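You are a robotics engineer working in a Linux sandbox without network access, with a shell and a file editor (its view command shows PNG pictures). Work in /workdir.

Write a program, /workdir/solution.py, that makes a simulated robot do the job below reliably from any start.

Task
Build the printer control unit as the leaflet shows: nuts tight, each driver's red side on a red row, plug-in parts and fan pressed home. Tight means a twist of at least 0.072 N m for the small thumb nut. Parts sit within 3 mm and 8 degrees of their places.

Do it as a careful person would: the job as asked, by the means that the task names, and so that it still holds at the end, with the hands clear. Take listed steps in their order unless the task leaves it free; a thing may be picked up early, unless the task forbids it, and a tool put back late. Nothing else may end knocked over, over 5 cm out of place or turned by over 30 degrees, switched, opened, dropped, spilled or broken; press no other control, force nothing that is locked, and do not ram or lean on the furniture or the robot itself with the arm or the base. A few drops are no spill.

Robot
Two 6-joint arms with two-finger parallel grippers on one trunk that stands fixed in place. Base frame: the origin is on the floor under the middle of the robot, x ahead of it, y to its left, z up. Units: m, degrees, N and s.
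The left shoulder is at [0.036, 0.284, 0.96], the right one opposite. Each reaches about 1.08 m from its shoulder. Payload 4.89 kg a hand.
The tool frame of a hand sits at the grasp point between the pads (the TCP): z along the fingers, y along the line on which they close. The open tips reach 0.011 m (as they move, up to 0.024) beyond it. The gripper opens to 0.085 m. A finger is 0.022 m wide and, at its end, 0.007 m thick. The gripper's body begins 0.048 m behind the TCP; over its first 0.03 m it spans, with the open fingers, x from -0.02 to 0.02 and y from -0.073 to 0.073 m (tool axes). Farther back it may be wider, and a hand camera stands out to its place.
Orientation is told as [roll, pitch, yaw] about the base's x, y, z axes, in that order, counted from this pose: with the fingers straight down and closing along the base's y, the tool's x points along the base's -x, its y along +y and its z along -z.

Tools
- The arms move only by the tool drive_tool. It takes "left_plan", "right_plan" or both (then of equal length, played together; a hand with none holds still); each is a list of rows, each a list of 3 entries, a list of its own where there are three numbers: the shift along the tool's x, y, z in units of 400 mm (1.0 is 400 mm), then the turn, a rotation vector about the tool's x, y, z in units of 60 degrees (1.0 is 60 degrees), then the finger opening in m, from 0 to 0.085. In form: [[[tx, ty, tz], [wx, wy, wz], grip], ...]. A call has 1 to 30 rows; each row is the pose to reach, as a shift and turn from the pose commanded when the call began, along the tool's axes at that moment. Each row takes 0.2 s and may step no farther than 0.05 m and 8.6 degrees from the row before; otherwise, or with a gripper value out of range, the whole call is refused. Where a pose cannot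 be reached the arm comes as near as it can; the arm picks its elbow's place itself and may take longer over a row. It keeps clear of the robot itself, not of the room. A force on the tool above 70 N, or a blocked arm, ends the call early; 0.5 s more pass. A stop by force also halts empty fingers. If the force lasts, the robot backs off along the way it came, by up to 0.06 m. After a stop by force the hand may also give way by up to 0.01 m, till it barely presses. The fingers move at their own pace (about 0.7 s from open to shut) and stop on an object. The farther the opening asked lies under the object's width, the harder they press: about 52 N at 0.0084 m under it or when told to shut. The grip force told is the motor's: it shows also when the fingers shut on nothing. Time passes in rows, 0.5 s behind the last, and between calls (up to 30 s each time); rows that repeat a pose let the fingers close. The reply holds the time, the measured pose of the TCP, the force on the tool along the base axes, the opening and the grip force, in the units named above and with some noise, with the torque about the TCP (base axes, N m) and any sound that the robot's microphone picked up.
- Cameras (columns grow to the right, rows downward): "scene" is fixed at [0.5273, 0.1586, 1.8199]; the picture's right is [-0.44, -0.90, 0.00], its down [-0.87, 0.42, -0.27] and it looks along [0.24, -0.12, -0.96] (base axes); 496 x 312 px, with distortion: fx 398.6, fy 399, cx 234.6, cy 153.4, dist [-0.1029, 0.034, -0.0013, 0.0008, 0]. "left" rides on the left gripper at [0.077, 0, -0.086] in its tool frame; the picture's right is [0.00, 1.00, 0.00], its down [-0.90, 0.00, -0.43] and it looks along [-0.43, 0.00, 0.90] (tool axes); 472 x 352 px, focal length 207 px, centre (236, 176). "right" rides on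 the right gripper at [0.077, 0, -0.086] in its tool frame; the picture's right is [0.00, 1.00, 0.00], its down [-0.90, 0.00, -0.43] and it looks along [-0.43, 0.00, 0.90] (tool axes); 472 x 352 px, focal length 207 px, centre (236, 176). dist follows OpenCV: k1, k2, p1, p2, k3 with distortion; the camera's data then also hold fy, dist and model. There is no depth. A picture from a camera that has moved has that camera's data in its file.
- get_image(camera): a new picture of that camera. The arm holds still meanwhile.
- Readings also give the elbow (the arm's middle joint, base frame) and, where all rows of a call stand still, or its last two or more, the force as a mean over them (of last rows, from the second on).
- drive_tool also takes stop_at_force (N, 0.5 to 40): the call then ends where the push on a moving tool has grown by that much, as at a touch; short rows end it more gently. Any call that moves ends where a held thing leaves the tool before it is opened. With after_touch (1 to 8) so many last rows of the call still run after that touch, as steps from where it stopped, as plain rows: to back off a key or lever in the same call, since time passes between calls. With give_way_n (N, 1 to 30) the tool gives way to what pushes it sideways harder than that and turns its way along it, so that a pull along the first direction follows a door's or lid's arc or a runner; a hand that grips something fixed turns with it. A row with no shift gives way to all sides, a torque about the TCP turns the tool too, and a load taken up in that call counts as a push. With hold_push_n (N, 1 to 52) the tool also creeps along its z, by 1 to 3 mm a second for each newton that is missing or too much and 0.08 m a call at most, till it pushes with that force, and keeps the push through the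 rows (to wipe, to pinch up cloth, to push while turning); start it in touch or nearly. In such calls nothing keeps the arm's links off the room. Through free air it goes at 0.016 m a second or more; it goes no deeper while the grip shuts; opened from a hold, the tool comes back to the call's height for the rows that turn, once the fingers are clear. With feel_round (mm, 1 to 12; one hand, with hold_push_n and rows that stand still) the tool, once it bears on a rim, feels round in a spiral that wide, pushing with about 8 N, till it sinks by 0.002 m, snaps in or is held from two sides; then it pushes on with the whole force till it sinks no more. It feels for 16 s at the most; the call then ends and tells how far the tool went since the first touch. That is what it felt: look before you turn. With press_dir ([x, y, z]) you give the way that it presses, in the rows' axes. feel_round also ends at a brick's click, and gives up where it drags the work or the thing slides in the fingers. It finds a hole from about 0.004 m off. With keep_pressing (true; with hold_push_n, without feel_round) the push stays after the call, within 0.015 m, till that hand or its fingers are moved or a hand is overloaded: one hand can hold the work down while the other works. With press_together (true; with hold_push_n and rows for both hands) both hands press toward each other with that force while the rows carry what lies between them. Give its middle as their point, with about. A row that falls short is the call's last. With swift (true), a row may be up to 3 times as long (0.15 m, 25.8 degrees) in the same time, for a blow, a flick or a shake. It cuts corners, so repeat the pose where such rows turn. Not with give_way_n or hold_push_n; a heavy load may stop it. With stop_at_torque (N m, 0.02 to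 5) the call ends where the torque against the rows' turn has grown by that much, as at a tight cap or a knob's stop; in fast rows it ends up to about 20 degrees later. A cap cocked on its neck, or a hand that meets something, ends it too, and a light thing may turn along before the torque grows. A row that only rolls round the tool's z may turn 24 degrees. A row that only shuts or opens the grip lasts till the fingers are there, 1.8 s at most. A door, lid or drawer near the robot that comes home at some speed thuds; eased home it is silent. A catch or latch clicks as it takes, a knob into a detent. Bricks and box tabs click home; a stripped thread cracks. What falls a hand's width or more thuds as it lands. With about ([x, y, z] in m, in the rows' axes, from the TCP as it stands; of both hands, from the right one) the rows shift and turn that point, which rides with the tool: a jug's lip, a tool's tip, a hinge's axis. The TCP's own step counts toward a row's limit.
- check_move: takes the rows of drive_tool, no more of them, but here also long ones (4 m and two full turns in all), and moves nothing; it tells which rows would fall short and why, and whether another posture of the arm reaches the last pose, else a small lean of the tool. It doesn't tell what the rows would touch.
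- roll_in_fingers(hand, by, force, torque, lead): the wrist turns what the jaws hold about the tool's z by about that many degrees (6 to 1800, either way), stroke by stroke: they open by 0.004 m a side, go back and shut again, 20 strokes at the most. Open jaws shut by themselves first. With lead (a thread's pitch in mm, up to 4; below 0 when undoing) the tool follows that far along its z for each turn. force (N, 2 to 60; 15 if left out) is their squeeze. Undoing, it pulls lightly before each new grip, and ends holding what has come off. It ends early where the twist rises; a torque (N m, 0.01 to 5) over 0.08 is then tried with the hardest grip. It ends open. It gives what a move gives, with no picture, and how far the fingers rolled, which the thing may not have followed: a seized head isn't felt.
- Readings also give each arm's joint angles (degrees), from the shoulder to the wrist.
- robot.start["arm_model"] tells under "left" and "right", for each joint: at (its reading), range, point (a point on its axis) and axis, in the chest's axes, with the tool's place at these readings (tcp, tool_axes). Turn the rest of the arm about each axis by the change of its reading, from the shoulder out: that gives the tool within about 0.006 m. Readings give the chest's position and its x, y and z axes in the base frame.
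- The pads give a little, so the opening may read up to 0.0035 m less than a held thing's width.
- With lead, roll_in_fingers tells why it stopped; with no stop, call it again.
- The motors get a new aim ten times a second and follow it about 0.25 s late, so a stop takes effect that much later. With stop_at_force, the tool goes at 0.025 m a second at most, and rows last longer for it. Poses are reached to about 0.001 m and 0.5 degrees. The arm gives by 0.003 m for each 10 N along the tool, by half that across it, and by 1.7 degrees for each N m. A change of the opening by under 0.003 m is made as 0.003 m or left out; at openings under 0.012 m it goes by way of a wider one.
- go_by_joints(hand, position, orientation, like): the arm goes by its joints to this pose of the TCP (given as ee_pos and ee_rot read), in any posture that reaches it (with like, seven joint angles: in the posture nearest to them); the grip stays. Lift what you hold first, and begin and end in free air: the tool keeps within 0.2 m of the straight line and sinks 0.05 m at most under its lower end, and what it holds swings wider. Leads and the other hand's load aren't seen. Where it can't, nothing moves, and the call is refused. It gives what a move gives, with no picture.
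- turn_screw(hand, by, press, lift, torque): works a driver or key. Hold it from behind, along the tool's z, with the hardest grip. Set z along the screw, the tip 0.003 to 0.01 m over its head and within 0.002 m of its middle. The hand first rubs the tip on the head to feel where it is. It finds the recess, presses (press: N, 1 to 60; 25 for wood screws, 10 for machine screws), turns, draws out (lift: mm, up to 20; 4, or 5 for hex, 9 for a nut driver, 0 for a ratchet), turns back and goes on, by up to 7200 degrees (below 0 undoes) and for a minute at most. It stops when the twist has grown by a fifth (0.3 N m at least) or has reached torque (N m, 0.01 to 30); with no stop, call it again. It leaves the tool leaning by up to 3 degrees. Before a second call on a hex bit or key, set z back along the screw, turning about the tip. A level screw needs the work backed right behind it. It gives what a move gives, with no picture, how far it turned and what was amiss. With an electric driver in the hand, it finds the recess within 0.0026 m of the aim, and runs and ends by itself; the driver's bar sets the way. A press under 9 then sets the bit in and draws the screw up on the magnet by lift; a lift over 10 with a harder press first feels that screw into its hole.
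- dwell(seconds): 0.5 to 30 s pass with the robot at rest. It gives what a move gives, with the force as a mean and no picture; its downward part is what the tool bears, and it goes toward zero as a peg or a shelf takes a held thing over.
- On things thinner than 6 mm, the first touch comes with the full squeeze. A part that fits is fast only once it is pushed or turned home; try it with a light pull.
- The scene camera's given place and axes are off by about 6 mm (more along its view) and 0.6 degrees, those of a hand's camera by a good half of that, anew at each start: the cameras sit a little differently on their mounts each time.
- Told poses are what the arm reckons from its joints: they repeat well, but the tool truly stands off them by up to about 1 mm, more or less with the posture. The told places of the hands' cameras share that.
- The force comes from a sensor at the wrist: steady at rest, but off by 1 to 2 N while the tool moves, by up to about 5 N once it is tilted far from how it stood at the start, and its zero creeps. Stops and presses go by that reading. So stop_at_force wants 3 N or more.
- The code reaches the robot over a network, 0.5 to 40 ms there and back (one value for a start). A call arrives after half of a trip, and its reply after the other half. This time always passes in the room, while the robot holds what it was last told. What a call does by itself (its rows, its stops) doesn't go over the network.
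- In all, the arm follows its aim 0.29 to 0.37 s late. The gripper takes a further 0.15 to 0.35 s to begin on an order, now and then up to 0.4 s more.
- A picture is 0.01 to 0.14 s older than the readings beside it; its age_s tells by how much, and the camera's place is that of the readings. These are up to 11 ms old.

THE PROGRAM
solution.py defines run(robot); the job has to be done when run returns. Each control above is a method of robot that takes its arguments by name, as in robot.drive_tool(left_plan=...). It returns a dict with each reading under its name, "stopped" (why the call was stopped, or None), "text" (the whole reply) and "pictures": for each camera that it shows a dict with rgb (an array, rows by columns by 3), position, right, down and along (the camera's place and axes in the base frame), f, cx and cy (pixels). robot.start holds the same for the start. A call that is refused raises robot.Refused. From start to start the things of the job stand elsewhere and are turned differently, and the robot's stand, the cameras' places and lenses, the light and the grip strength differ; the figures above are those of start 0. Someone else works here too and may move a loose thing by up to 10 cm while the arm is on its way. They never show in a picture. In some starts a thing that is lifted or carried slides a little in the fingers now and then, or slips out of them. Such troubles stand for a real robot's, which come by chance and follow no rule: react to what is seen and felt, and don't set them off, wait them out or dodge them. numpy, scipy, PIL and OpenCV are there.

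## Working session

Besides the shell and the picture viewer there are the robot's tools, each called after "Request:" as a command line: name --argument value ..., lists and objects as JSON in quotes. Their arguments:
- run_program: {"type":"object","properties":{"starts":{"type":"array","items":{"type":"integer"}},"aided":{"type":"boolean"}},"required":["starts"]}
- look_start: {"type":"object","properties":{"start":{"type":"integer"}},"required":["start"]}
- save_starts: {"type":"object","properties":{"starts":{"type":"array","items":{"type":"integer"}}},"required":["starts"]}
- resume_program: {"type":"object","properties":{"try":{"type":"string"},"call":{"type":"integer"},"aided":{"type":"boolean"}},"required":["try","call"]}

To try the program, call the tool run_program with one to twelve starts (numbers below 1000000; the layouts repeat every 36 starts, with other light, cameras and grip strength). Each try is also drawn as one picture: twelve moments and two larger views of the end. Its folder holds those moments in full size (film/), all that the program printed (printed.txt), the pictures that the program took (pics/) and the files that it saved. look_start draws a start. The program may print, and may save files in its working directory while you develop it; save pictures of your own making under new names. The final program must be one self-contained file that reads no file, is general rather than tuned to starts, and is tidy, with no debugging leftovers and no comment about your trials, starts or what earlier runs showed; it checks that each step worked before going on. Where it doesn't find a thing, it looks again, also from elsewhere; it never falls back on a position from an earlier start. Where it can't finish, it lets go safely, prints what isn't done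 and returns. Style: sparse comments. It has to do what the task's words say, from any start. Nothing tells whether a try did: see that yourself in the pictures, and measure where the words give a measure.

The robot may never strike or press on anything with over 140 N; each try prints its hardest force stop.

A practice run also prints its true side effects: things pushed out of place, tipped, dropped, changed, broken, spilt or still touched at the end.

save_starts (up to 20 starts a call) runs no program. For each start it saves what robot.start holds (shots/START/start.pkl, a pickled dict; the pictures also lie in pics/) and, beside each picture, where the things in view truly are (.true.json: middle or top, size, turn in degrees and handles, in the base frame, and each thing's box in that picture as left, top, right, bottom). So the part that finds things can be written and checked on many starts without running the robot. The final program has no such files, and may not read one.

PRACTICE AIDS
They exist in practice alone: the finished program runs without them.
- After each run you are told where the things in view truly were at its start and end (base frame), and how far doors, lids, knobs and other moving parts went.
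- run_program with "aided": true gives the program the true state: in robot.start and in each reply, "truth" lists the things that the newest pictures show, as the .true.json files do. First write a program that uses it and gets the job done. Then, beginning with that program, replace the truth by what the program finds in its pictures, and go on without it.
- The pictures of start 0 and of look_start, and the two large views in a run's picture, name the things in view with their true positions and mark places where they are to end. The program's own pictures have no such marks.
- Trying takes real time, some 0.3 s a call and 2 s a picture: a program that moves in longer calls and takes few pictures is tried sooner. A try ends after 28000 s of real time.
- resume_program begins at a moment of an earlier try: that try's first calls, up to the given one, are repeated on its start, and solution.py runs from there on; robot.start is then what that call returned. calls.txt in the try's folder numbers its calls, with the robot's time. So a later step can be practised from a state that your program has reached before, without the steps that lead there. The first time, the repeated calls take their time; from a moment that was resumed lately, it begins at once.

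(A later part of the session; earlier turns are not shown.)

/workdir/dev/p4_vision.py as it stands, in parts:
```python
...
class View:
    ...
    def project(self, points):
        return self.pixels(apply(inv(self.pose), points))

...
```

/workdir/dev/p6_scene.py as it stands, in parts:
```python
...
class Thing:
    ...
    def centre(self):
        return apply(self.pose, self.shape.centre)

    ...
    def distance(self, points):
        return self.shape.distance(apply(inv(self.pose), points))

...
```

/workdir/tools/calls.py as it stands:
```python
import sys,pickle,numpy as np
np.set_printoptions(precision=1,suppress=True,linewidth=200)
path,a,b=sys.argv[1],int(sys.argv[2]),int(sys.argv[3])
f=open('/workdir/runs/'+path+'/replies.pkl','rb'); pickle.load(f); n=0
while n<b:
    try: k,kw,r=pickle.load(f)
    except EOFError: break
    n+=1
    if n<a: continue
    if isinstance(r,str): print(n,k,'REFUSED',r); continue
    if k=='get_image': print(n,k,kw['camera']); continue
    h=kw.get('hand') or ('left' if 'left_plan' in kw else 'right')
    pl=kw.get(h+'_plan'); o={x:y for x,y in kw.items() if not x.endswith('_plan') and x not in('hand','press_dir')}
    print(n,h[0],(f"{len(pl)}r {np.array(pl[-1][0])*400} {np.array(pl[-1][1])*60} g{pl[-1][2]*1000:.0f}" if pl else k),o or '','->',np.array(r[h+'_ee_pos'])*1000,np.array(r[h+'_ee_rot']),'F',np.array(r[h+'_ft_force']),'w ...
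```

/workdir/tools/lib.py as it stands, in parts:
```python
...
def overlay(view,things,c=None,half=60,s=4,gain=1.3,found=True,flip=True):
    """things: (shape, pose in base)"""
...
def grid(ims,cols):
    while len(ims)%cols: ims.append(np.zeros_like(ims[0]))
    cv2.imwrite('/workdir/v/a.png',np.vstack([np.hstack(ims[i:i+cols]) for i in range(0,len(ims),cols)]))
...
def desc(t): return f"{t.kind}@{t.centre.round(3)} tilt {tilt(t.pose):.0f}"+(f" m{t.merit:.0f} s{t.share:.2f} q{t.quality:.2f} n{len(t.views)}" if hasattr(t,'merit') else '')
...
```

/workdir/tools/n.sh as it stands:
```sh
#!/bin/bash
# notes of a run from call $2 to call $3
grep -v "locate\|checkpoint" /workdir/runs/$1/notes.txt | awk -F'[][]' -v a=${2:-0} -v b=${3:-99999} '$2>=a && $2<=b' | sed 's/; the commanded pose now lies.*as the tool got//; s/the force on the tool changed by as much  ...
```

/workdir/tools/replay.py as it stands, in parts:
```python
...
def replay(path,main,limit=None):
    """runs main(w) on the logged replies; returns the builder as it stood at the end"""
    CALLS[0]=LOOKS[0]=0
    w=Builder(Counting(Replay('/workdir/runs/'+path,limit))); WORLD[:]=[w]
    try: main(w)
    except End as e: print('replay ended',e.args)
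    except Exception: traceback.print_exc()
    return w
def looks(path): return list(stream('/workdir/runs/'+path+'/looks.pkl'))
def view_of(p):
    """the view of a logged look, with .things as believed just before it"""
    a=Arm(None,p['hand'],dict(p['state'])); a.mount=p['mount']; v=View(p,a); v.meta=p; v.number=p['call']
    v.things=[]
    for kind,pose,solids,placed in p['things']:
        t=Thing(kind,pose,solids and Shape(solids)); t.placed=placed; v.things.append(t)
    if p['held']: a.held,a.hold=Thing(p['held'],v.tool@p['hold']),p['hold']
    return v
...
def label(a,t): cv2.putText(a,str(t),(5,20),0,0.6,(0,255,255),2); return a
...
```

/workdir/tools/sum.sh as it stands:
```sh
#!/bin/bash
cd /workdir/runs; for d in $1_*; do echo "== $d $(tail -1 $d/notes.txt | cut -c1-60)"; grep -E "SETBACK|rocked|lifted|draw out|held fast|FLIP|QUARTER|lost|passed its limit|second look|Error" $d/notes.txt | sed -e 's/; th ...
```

```bash
cd /workdir; tools/sum.sh 027
```

```text
== 027_start38 [970] memory MB 385 cpu 153
[293] SETBACK driver 'the right arm did not arrive: stopped in row 5 (right hand): the held thing left the tool') travel 
[294] lost driver
[360]   second look [0.16, 0.38, 0.19, 0.42] confirmed
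[378] SETBACK driver 'it does not go in') insert 
[553] SETBACK red fuse 'the fingers did not get hold of it') take 
[563] SETBACK red fuse 'the fingers did not get hold of it') take 
[573] SETBACK red fuse 'the fingers did not get hold of it') take 
[587]    | drive_tool stopped in row 1 (left hand): the force on the tool passed its limit at 169 N (the readings are from after t
[589] SETBACK red fuse 'the fingers did not get hold of it') take 
[596] draw out red fuse True [-0.2323 -0.6477  0.2128] [-0. 80. -0.] [ 0.2079  0.     -0.9781]
[818] SETBACK relay Moved('the board is not where it was') sight 
[863] SETBACK relay Moved('the board is not where it was') sight 
== 027_start39 [942] memory MB 339 cpu 74
[236]    | roll_in_fingers the force on the tool passed its limit at 70 N (the readings are from after the stop) 
[236] rolled 486.0 the force on the tool passed its limit at 70 N (the readings are from after the stop) [0.6 0.1 0. ] z 817.7
[297]   second look [0.19, 0.36, 0.16, 0.38] confirmed
[298] SETBACK driver 'it has slid too far into the fingers to be passed on') hand_over 
[430]   second look [0.18, 0.32, 0.22, 0.22] not confirmed
[680] lifted False [ 0.32 -0.05  0.34] [ 0.6  0.2 -0.4] 16.099999999999998
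[828] SETBACK fan 'the right arm did not arrive: stopped in row 9 (right hand): the held thing left the tool') travel 
[829] lost fan
[852] SETBACK fan 'the left arm did not arrive: stopped in row 18 (left hand): the held thing left the tool') travel 
[853] lost fan
== 027_start41 [900] memory MB 323 cpu 207
[384] SETBACK driver 'the right arm did not arrive: stopped in row 7 (right hand): the held thing left the tool') travel 
[385] lost driver
[523] SETBACK driver 'the fingers did not get hold of it') take 
[547] SETBACK driver 'the left arm did not arrive: stopped in row 7 (left hand): the held thing left the tool') travel 
[548] lost driver
[587] SETBACK red fuse 'the fingers did not get hold of it') take 
[791] SETBACK relay 'the left arm did not arrive: stopped in row 16 (left hand): the held thing left the tool') travel 
[792] lost relay
== 027_start79 [758] memory MB 326 cpu 54
[99] SETBACK standoff 'it does not go in') insert 
```

```bash
cd /workdir && tools/n.sh 027_start38 540 600 150 | grep -v locate; python3 tools/calls.py 027_start38 546 590 | grep -v get_image | cut -c1-175; cat > /tmp/t.py <<'E'
exec(open('/workdir/tools/replay.py').read())
L=[p for p in looks('027_start38') if 540<=p['call']<=592]; ims=[]
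for p in L:
    v=view_of(p); f=[t for t in v.things if t.kind=='red fuse']
    print(p['call'],p['hand'],[desc(t) for t in f],[(t.kind,t.centre.round(3)) for t in v.things if f and t.distance(f[0].centre)<0.04 and t is not f[0]])
    c=v.project(np.array([0.923,0.23,0.732]))
    ims.append(label(overlay(v,[t.solid for t in v.things if t.kind in('red fuse','caddy')],c=c,half=(78,60),s=3,gain=1.2,found=False),p['call']))
grid(ims[:6],3)
E
python3 /tmp/t.py
```

```text
[540] probe driver -0.2
[541]    press 25 [-6.6 -3.3 24.7] 0 827.3
[542]    press 50 [-9.9 -5.4 50.3] 0 827.1
[543] pressed -0.3 [-1.2 -1.1  4.2]
[544] === slot 13 red fuse
[550] descent red fuse move lowest True touched True early 4.1 [-0.4  0.3  0.6]
[551] grip width 32.7 of 18.8
[553] SETBACK red fuse Setback('the fingers did not get hold of it') take 
[554] === slot 13 red fuse
[559] descent red fuse move lowest False touched True early 2.0 [0.6 1.2 0.5]
[561] grip width 0.0 of 18.8
[563] SETBACK red fuse Setback('the fingers did not get hold of it') take 
[564] === slot 13 red fuse
[569] descent red fuse move lowest True touched True early -1.2 [0.3 1.2 1.6]
[571] grip width 0.0 of 22.6
[573] SETBACK red fuse Setback('the fingers did not get hold of it') take 
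[574] === slot 13 red fuse
[585] descent red fuse move lowest True touched True early -1.5 [-0.2  0.9  0.6]
[587]    | stopped in row 1: the force on the tool passed its limit at 169 N (the readings are from after the stop) 
[587] grip width 0.0 of 18.9
[589] SETBACK red fuse Setback('the fingers did not get hold of it') take 
[590] === slot 13 red fuse
[596] draw out red fuse True [-0.2323 -0.6477  0.2128] [-0. 80. -0.] [ 0.2079  0.     -0.9781]
546 l 18r [-324.6 -207.   140.7] [3.  0.1 1.1] g85  -> [925.1 232.2 790.8] [-2.6 -0.1 -1. ] F [0.  1.1 0.2] w85.3 t 1624.8  
548 l 6r [ 0.8  0.1 17.2] [0.2 0.1 0.6] g33  -> [923.9 231.4 773.2] [-3.1  0.1 -1.5] F [ 0.   0.9 -0.3] w32.7 t 1627.2  
549 l 1r [0. 0. 0.] [ 0. -0.  0.] g33  -> [923.9 231.4 773.4] [-3.1  0.1 -1.5] F [-0.1  1.1 -0.4] w32.7 t 1628.0  
550 l 7r [-0.4  0.3 20.9] [-0.3 -0.1  0.1] g33 {'stop_at_force': 4} -> [924.3 231.6 759.7] [-2.8  0.1 -1.6] F [-0.4  0.3  0.6] w32.7 t 1629.8 stopped in row 6 (left ha 
551 l 1r [ 0.   0.  -1.7] [-0. -0. -0.] g33  -> [924.3 231.4 761.5] [-2.9  0.1 -1.6] F [-0.3  0.1 -0.3] w32.7 t 1630.6  
552 l 1r [-0.  0.  0.] [ 0.  0. -0.] g33  -> [924.4 231.4 761.6] [-2.9  0.1 -1.6] F [-0.3  0.3 -0.4] w32.7 t 1631.5  
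553 l 3r [  0.2  -0.5 -24. ] [-0.1 -0.1 -0. ] g33  -> [923.4 232.1 785.4] [-2.9  0.  -1.6] F [ 0.1  0.9 -0.1] w32.7 t 1632.7  
554 l 3r [  0.  -0. -30.] [-0.  0. -0.] g33  -> [923.3 233.5 815.2] [-2.9  0.  -1.6] F [ 1.4  0.3 -0.7] w32.7 t 1633.9  
555 l 6r [-1.   0.2 24.7] [-0.1 -0.  -0. ] g85  -> [925.4 232.  790.9] [-2.9  0.  -1.6] F [0.3 0.9 0.3] w85.3 t 1636.6  
557 l 6r [ 0.7  0.7 17.2] [0.3 0.  0.3] g33  -> [924.2 232.2 773.7] [-2.7 -0.1 -2.1] F [-0.4  0.5  0.1] w33.2 t 1639.0  
558 l 1r [-0.  0.  0.] [-0. -0. -0.] g33  -> [924.2 232.2 773.8] [-2.7 -0.1 -2.1] F [-0.4  0.6  0.2] w33.2 t 1639.8  
559 l 6r [-0.5 -0.4 18.1] [ 0.5  0.1 -0.3] g33 {'stop_at_force': 4} -> [924.5 231.  757.7] [-3.4 -0.2 -1.7] F [0.6 1.2 0.5] w33.2 t 1641.6 stopped in row 6 (left ha 
560 l 1r [ 0.   0.  -1.7] [-0.  0. -0.] g33  -> [924.7 231.  759.1] [-3.3 -0.2 -1.7] F [-0.1  0.7  0.3] w33.2 t 1642.4  
561 l 1r [0. 0. 0.] [-0.  0. -0.] g0  -> [924.5 230.7 759.9] [-3.3 -0.2 -1.7] F [0.3 0.8 1.6] w0.0 t 1643.8  
562 l 1r [0. 0. 0.] [-0.  0. -0.] g33  -> [924.5 230.7 759.3] [-3.3 -0.2 -1.7] F [0.3 0.8 0.2] w32.7 t 1645.0  
563 l 3r [ -0.2   0.4 -26.4] [-0.1  0.2  0.1] g33  -> [924.5 233.3 785.4] [-3.4 -0.2 -1.7] F [ 0.3  0.8 -0.7] w32.7 t 1646.2  
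564 l 3r [  0.   0. -30.] [-0.  0. -0.] g33  -> [924.5 234.4 815.4] [-3.1  0.1 -1.7] F [-0.4 -0.2 -0.4] w32.7 t 1647.4  
565 l 6r [-0.3 -0.2 24.8] [ 0.1 -0.1  0.2] g85  -> [924.8 233.2 791.2] [-3.1  0.1 -2.2] F [ 0.8 -0.1  0.3] w85.3 t 1651.1  
567 l 9r [-4.7  6.1 18.2] [ -3.1  -0.5 -15.7] g37  -> [930.1 238.1 772.4] [-0.2  0.  13.8] F [0.7 0.7 0.3] w36.7 t 1655.4  
568 l 1r [-0.  0. -0.] [ 0.  0. -0.] g37  -> [930.1 238.1 772.3] [-0.2  0.  13.7] F [0.5 0.7 0.4] w36.7 t 1656.2  
569 l 7r [ 0.4  0.2 20.9] [-0.2  0.   0.1] g37 {'stop_at_force': 4} -> [929.9 238.  753.5] [-0.1  0.  13.7] F [0.3 1.2 1.6] w36.7 t 1658.2 stopped in row 7 (left ha 
570 l 1r [-0.   0.  -1.9] [ 0.  0. -0.] g37  -> [929.7 238.  755.7] [-0.2  0.  13.7] F [ 0.4  1.  -0.2] w36.7 t 1659.1  
571 l 1r [0. 0. 0.] [-0.  0.  0.] g0  -> [930.2 237.3 759.2] [-0.3 -0.1 13.7] F [-0.3  0.1  5.9] w0.0 t 1660.5  
572 l 1r [ 0. -0.  0.] [ 0. -0.  0.] g37  -> [929.9 237.4 758.7] [-0.2  0.  13.8] F [0.7 0.9 0.7] w36.7 t 1662.4  
573 l 3r [  0.1   0.7 -26. ] [-0.2  0.   0.2] g37  -> [929.7 239.  781.6] [-0.2  0.  13.8] F [ 0.3  0.7 -0.3] w36.7 t 1663.6  
574 l 3r [  0.   0. -30.] [ 0.  0. -0.] g37  -> [929.4 239.1 811. ] [-0.2  0.  13.8] F [ 0.4  0.5 -1. ] w36.7 t 1664.8  
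575 l 6r [  0.   -1.  -13.7] [-0.2  0.   0.2] g37  -> [930.  237.5 824.8] [ 0.6  0.  13.3] F [-0.4  1.1 -0.2] w36.7 t 1667.5  
577 l 14r [11.8 40.5 39.8] [  0.9 -15.6  43. ] g85  -> [908.7 274.9 785.7] [  4.9 -14.3 -30.5] F [ 0.1  1.  -0.5] w85.3 t 1672.1  
579 l 23r [ -0.9  -1.  -24.7] [-0.1  0.5 90.2] g85  -> [903.  274.5 809.6] [  14.     5.2 -119.4] F [-0.3  1.5 -0.3] w85.3 t 1700.0  
581 l 23r [ 0.3 -0.7 23.9] [ -0.   -0.1 -90.1] g85  -> [908.9 274.1 786. ] [  5.5 -14.2 -30.9] F [0.3 1.  0.3] w85.3 t 1706.8  
583 l 15r [-14.4   8.7  17.4] [  0.2  15.5 -40.1] g33  -> [929.3 273.3 774.2] [ 0.1  0.2 10.2] F [0.5 0.4 0.8] w32.7 t 1711.9  
584 l 1r [-0. -0.  0.] [ 0. -0. -0.] g33  -> [929.3 273.3 774.3] [ 0.1  0.2 10.2] F [0.7 0.1 0.9] w32.7 t 1712.7  
585 l 7r [-0.5  0.3 21.8] [ 0.1 -0.2  0.1] g33 {'stop_at_force': 4} -> [929.6 273.6 754.1] [-0.2 -0.1 10.2] F [-0.2  0.9  0.6] w32.7 t 1715.1 stopped in row 7 (left ha 
586 l 1r [ 0.   0.  -1.7] [ 0. -0. -0.] g33  -> [929.8 273.7 754.9] [-0.2 -0.1 10.1] F [0.7 0.9 0.4] w32.7 t 1715.9  
587 l 1r [ 0.  0. -0.] [0. 0. 0.] g0  -> [930.  273.2 754.5] [-0.1 -0.1 10.1] F [-1.3  0.4  3.4] w0.0 t 1717.2 stopped in row 1 (left ha 
588 l 1r [-0.  0.  0.] [ 0. -0.  0.] g33  -> [930.  273.8 755.3] [-0.2 -0.1 10.1] F [-0.2  0.5  0.3] w32.7 t 1718.6  
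589 l 4r [  0.3  -0.2 -30.3] [-0.2  0.1  0. ] g33  -> [929.5 273.9 785.6] [-0.2 -0.1 10.2] F [ 0.3  0.9 -0.2] w32.7 t 1720.0  
590 l 4r [  0.   0. -30.] [ 0. -0. -0.] g33  -> [929.7 273.8 815.6] [-0.2 -0.1 10.2] F [0.6 0.5 0.6] w32.7 t 1721.4  
547 left ['red fuse@[0.924 0.229 0.732] tilt 87'] [('caddy', array([0.866, 0.25 , 0.738]))]
556 left ['red fuse@[0.924 0.23  0.733] tilt 87'] [('caddy', array([0.866, 0.25 , 0.738]))]
566 left ['red fuse@[0.925 0.23  0.733] tilt 87'] [('caddy', array([0.866, 0.25 , 0.738]))]
576 left ['red fuse@[0.925 0.237 0.732] tilt 88'] [('caddy', array([0.866, 0.25 , 0.738]))]
578 left ['red fuse@[0.923 0.272 0.732] tilt 86'] [('caddy', array([0.866, 0.25 , 0.738]))]
580 left ['red fuse@[0.923 0.271 0.732] tilt 87'] [('caddy', array([0.866, 0.25 , 0.738]))]
582 left ['red fuse@[0.923 0.272 0.733] tilt 87'] [('caddy', array([0.866, 0.25 , 0.738]))]
592 left ['red fuse@[0.923 0.272 0.735] tilt 89'] [('caddy', array([0.866, 0.25 , 0.738]))]
```

View /workdir/v/a.png

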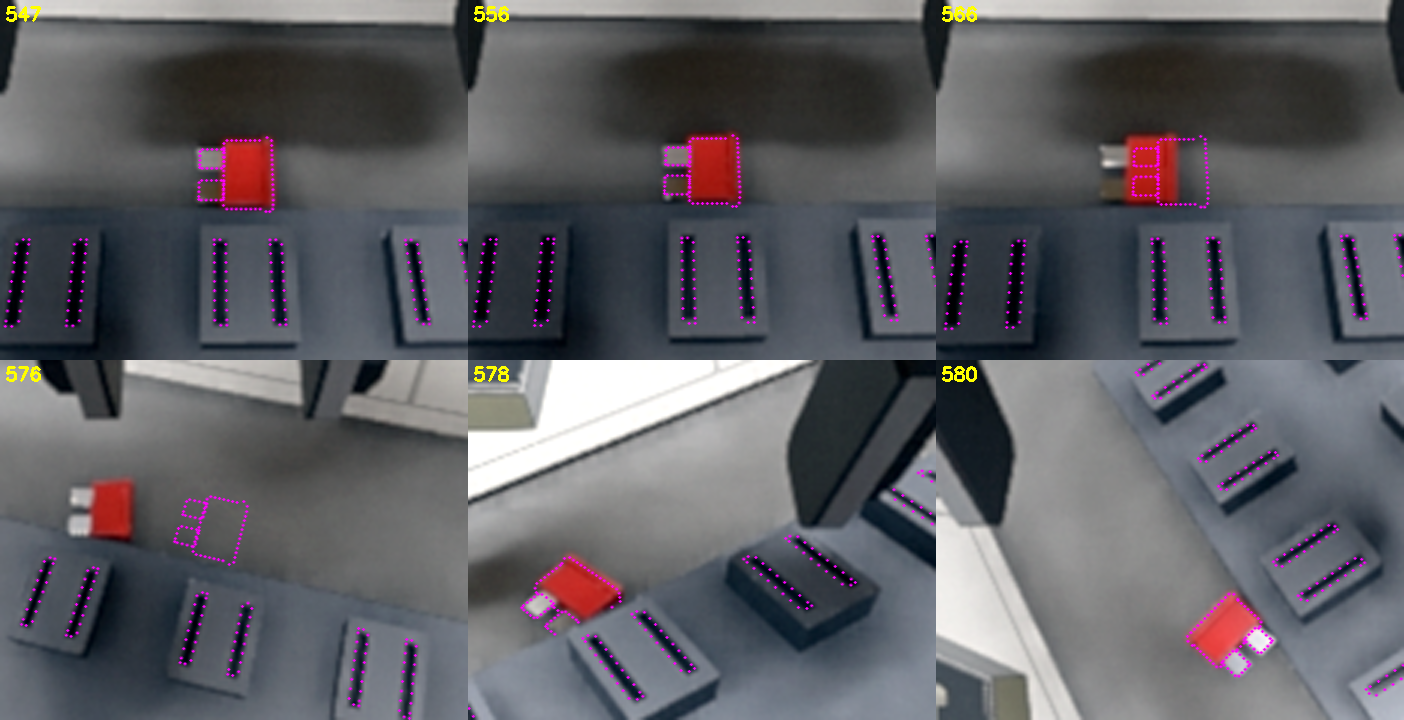

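```bash
cd /workdir && wc -l dev/p*.py && cat dev/p7_grasps.py
```

```text
    78 dev/p1_geo.py
   147 dev/p2_shape.py
   142 dev/p3_models.py
   285 dev/p4_vision.py
   179 dev/p5_arm.py
   404 dev/p6_scene.py
   104 dev/p7_grasps.py
   587 dev/p8_job.py
   439 dev/p9_build.py
  2365 total
# ---------------------------------------------------------------- grasps (mm, in the part's frame)

PAD, ROCK = 11, 10
FROM_ABOVE = {  # closing axis, width, and where the fingertips end; held so, a part can be set in
    'standoff': [(X, 12.9, (0, 0, 2)), (X, 12.9, (0, 0, 7.5))], 'nut': [(X, 15.6, (0, 0, 6)), (X, 15.6, (0, 0, 8.5))],
    'board': [(Y, 56, (0, 0, -3)), (X, 17.5, (0, -17, 3))], 'driver': [(X, 9.4, (0, 0, 8))],
    'plug': [(Y, 15.9, (0, 0, 7.5)), (X, 12.1, (0, 0, 7.5))], 'relay': [(Y, 14.8, (0, 0, 10.5)), (X, 16.2, (0, 0, 10.5))],
    'supply': [(axis, width, (0, 44 * j, DECK + 1.5)) for axis, width in ((Y, 12), (X, 40.2)) for j in BOTH],
    'fan': [(Y, 40, (0, 0, 41)), (X, 44, (0, 0, 34))], **dict.fromkeys(FUSES, [(X, 5.2, (0, 0, 7))])}
FROM_SIDE = {  # closing axis, width, way of approach, fingertips; held so, a part's top is free for the other hand
    'standoff': [(Y, 12.9, X, (6, 0, -6))], 'nut': [(Y, 15.6, X, (7, 0, -5))], 'board': [], 'supply': [],
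    'driver': [(Y, 20.5, X, (7, 0, -5.5)), (X, 15.25, Y, (0, 9.5, -5.5))],
    'plug': [(Y, 15.9, X, (5.5, 0, -6)), (X, 12.1, Y, (0, 7.5, -6))],
    'relay': [(X, 16.2, Y, (0, 7, -3)), (Y, 14.8, X, (7.5, 0, -3))],
    'fan': [(Y, 5.5, X, (6, 44.15 * j, 18)) for j in BOTH] + [(X, 44, Y, (0, -22, 18))],
    **dict.fromkeys(FUSES, [(Y, 18.3, unit(X - Z / 16), (2, 0, -6.5)), (X, 3.9, Y, (0, 8.5, -6.5))])}


class Grasp:
    """A tool pose in a part's frame. Its use is 'set', 'pass' to the other hand, or only to 'move' the part."""

    def __init__(self, use, width, closing, approach, tip, lean=0, cost=0.0):
        self.use, self.width, self.cost = use, width, cost + abs(lean) / 30
        shift = PAD * lean / 45
        rise = (PAD - abs(shift)) * abs(np.sin(lean * DEG))
        self.tool = (frame((np.array(tip) - approach * rise) * MM, axes(closing, approach)) @ spin(Y, lean)
                     @ frame(np.array([shift, 0, -fingertip(width)]) * MM))


def turns(kind):
    """The turns about its own axis after which a part's faces lie as before."""
    return [rot(Z * yaw * DEG) for yaw in range(0, 360, 15 if kind in ROUND else 180)]


@functools.lru_cache
def top_grasps(kind):
    leans = (0, -10, 10, -20, 20) if kind in ('supply', 'board', 'standoff') else (0,)
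    return [Grasp('set', width, R @ closing, -Z, tip, lean, 0.4 * rank)
            for rank, (closing, width, tip) in enumerate(FROM_ABOVE[kind]) for R in turns(kind) for lean in leans]


@functools.lru_cache
def side_grasps(kind):
    return [Grasp('pass', width, R @ unit(np.cross(Z, approach)), R @ approach, R @ tip, cost=1)
            for _, width, approach, tip in FROM_SIDE[kind] for R in turns(kind)]


def usual_grasps(thing):
    return top_grasps(thing.kind) + side_grasps(thing.kind) + loose_grasps(thing)


def loose_grasps(thing):
    """Grasps across any pair of upright faces, upright or leaning."""
    shape, down = thing.shape, -thing.pose[2, :3]
    if thing.kind in LANDMARK:
        return []
    if thing.kind == 'fan':
        pinches = [(Y, 5.5, np.array([0, 44.15 * j, 18])) for j in BOTH] + [(X, 44, np.array([0, 0, 38]))]
    else:
        pinches = [(axis, 2 * shape.extent @ axis / MM, shape.centre / MM) for axis in (X, Y, Z)]
    grasps = []
    for (closing, width, middle), R in itertools.product(pinches, turns(thing.kind)):
        if abs(R @ closing @ down) < 0.55 and width < 60:
            closing = R @ closing * (1 if abs(closing[2]) < 1 else np.sign(R[0, 0]) or 1)
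            approach = unit(down - closing * (closing @ down))
            depth = min(((shape.corners / MM - middle) @ down).max() - 0.8, 8)
            grasps += [Grasp('move', width, closing, approach, middle + approach * depth, lean, 3)
                       for lean in (0, -12, 12, -24, 24, -36, 36, -45, 45)]
    return grasps


def awkward_grasps(thing):
    """Grasps from any side and off the middle of the pads, for a part that lies hemmed in."""
    dots, down, grasps = thing.shape.dots / MM, -thing.pose[2, :3], []
    if thing.shape.radius > 0.03:
        return grasps
    square = np.eye(3)[np.abs(down).argmin()]
    depth = max((dots @ down).max() - 0.8, (dots @ down).min() + 4)
    for yaw in range(0, 360, 15):
        closing = rot(down * yaw * DEG) @ unit(square - down * (square @ down))
        along = np.cross(closing, down)
        ends = (dots @ closing).min(), (dots @ closing).max()
        contacts = [dots[np.abs(dots @ closing - end) < 1.5] @ along for end in ends]
        first, last = max(x.min() for x in contacts) + 4 - PAD, min(x.max() for x in contacts) - 4 + PAD
        skew = 0 if thing.kind in ROUND and abs(down[2]) > 0.9 else abs((yaw + 45) % 90 - 45)
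        for offset in np.linspace(first, last, 5) if first < last else ():
            tip = closing * np.mean(ends) + along * offset + down * depth
            cost = 4 + skew / 25 + abs(offset - (first + last) / 2) / 10
            grasps += [Grasp('move', ends[1] - ends[0], closing, down, tip, lean, cost) for lean in (0, -12, 12, -24, 24, -36, 36)]
    return grasps


def bite(shape, tool, width):
    """How many mm the part's faces reach up between the pads."""
    x, y, z = apply(inv(tool), shape.dots).T / MM
    tip = fingertip(width)
    return min(tip - z[(np.abs(x) < PAD - 0.5) & (np.abs(side * y - width / 2) < 1.2)].min(initial=tip) for side in BOTH)


def above(T, mm):
    """The tool pose drawn back along the fingers."""
    return T @ frame(-Z * mm * MM)
```

```bash
cd /workdir && cat dev/p5_arm.py
```

```text
# ---------------------------------------------------------------- arms

UPPER_ARM, FOREARM, SIDESTEP, WRIST, HAND = 0.425, 0.392, 0.134, 0.1, 0.242
SHOULDER = np.array([0.06, 0.42, 0.96])
JOINT_LOW = np.array([-165, -90, 13, -60, 14, -171])
JOINT_HIGH = np.array([165, 108, 160, 268, 165, 171])
YIELD, SWAY = 0.5 * MM, 0.17 * MM  # how far the arm gives per newton, along the tool and across it
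MIRROR = {'left': np.ones(3), 'right': np.array([1.0, -1.0, 1.0])}


class Setback(Exception):
    """A step did not go as planned and has to be taken up anew."""


class Missing(Setback):
    """A thing that is needed has to be searched for."""


class Moved(Setback):
    """The supply or the board has to be found anew."""


def joints(hand, T):
    """Joint angles for a tool pose."""
    x, z, p = (T[:3, k] * MIRROR[hand] for k in (0, 2, 3))
    w = p - HAND * z - SHOULDER
    pan = -np.arcsin(min(SIDESTEP / np.hypot(w[0], w[1]), 1)) - np.arctan2(w[1], w[0])
    ahead, side = np.array([np.cos(pan), -np.sin(pan), 0]), np.array([np.sin(pan), np.cos(pan), 0])
    n = unit(np.cross(z, side))
    w = w - WRIST * n
    bend = ((w @ ahead) ** 2 + w[2] ** 2 - UPPER_ARM ** 2 - FOREARM ** 2) / (2 * UPPER_ARM * FOREARM)
    elbow = np.arccos(np.clip(bend, -1, 1))
    lift = np.arctan2(w @ ahead, w[2]) - np.arctan2(FOREARM * np.sin(elbow), UPPER_ARM + FOREARM * bend)
    return np.array([pan, lift, elbow, lift + elbow - np.arctan2(-n[2], n @ ahead), np.arccos(-z @ side),
                     np.arctan2(np.cross(n, x) @ z, -n @ x)]) / DEG


def tool_pose(hand, q):
    pan, lift, elbow, pitch, swing, roll = q * DEG
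    ahead, side = np.array([np.cos(pan), -np.sin(pan), 0]), np.array([np.sin(pan), np.cos(pan), 0])
    n = ahead * np.cos(lift + elbow - pitch) - Z * np.sin(lift + elbow - pitch)
    z = np.cross(side, n) * np.sin(swing) - side * np.cos(swing)
    x = np.cross(z, n) * np.sin(roll) - n * np.cos(roll)
    p = SHOULDER - side * SIDESTEP + n * WRIST + z * HAND
    for length, angle in ((UPPER_ARM, lift), (FOREARM, lift + elbow)):
        p = p + length * (ahead * np.sin(angle) + Z * np.cos(angle))
    x, z, p = (v * MIRROR[hand] for v in (x, z, p))
    return frame(p, axes(np.cross(z, x), z))


def straight(A, B, step=40, turn=7.5):
    """Poses from just after A to B, at most step mm and turn degrees apart."""
    distance, angle = gap(A, B)
    count = max(int(np.ceil(max(distance / step, angle / turn))), 1)
    change = np.concatenate([B[:3, 3] - A[:3, 3], rotvec(B @ inv(A))])
    return [nudged(A, change * k / count) for k in range(1, count + 1)]


class Arm:
    """One arm with its gripper and camera. Openings are in mm."""

    def __init__(self, robot, hand, readings):
        self.robot, self.hand, self.readings = robot, hand, readings
        self.opening = min(self.width, 85)
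        self.mount = CAMERA
        self.held, self.hold, self.span, self.seen, self.shaken, self.snaps = None, None, 0, False, False, 0

    @property
    def pose(self):
        turn = Rotation.from_euler('xyz', self.readings[self.hand + '_ee_rot'], degrees=True)
        return frame(self.readings[self.hand + '_ee_pos'], turn.as_matrix() @ DOWN)

    @property
    def width(self):
        return self.readings[self.hand + '_grip_width'] / MM

    @property
    def force(self):
        return np.array(self.readings[self.hand + '_ft_force'])

    @property
    def gripping(self):
        return self.opening == 0 and self.width > 0.8

    @property
    def fitting(self):
        """Whether the fingers stand as far apart as the faces that they were to close on."""
        return self.gripping and self.span - 3.8 < self.width < self.span + 2.5

    def spans(self, point):
        """Whether the hand can work at a point from straight above."""
        return joints(self.hand, downward(point + Z * 0.03))[2] > JOINT_LOW[2] + 6

    def leeway(self, *poses):
        """How many degrees the joints stay inside their limits at these poses; negative where the wrist hangs low."""
        q = np.array([joints(self.hand, T) for T in poses])
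        wrist = WRIST * np.sin(q @ (0, DEG, DEG, -DEG, 0, 0)) - HAND * np.array([T[2, 2] for T in poses])
        return min((q - JOINT_LOW).min(), (JOINT_HIGH - q).min(), (wrist.min() - 0.125) / MM)

    def call(self, control, **arguments):
        try:
            reply = getattr(self.robot, control)(**arguments)
        except self.robot.Refused as refusal:
            raise Setback(f'{control} was refused: {refusal}')
        self.readings.update(reply)
        self.snaps += 'snap' in str(reply.get('heard'))
        return reply

    def follow(self, path, opening=None, **options):
        """Drives through the poses; returns why the arm stopped early, if it did."""
        self.opening = self.opening if opening is None else float(np.clip(opening, 0, 85))
        while path:
            back, rows = inv(self.pose), []
            for T in path[:30]:
                turn = rotvec(back @ T) / DEG
                if rows and np.linalg.norm(turn) > 160:
                    break
                rows.append([((back @ T)[:3, 3] / 0.4).tolist(), (turn / 60).tolist(), self.opening * MM])
            path = path[len(rows):]
            stopped = self.call('drive_tool', **{self.hand + '_plan': rows}, **options)['stopped']
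            if stopped:
                return stopped
        return None

    def line(self, T, opening=None, step=40, rest=0, **options):
        return self.follow(straight(self.pose, T, step) + [T] * rest, opening, **options)

    def settle(self, T):
        """Goes to a pose nearby as exactly as the arm can."""
        for _ in range(3):
            off = (self.pose[:3, 3] - T[:3, 3]) / MM
            if np.hypot(*off[:2]) < 0.5 and abs(off[2]) < 1 and gap(self.pose, T)[1] < 0.5:
                break
            self.line(T, step=5)

    def ease_off(self, aside=np.zeros(3)):
        """Takes the push off the tool without pulling."""
        for share in (1, 0, 0):
            if self.force[2] > 6:
                self.line(shifted(self.pose, Z * (self.force[2] - 1) * YIELD - aside * share), step=8)

    def feel(self, force, radius):
        self.follow([self.pose] * 3, hold_push_n=force, press_dir=(-self.pose[2, :3]).tolist(), feel_round=radius)
        self.ease_off()

    def press(self, forces):
        """Presses down, harder each time, until it snaps. The arm bends sideways under load, which is made up for."""
        snaps, aside = self.snaps, np.zeros(3)
        for force in forces:
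            if self.snaps == snaps:
                step = self.force * (1, 1, 0) * SWAY
                aside = aside + step
                if force > 52:
                    self.line(shifted(self.pose, step - Z * (force - self.force[2]) * 0.4 * MM), step=2, rest=3)
                else:
                    self.follow([shifted(self.pose, step)] * 8, hold_push_n=force, press_dir=(-self.pose[2, :3]).tolist())
                NOTE('   press', force, self.force, self.snaps - snaps, round(self.pose[2, 3] / MM, 1))
        self.ease_off(aside)

    def steady_force(self):
        self.follow([self.pose] * 5)
        return np.array(self.readings.get(self.hand + '_mean force', self.force))

    def caught(self):
        """Whether the held part resists a small move to either side, as it does on a stud or in a socket."""
        forces = []
        for step in (1.4, -2.8, 1.4):
            self.line(self.pose @ frame(Y * step * MM), rest=1)
            forces.append(self.force @ self.pose[:3, 1])
        NOTE('   caught', np.round(forces, 1), self.force[2])
        return forces[1] - forces[0] > 3 + 1.2 * max(self.force[2], 0)

    def grip(self, opening):
        self.follow([self.pose], opening)

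    def look(self):
        return View(self.robot.get_image(camera=self.hand)['pictures'][self.hand], self)
```

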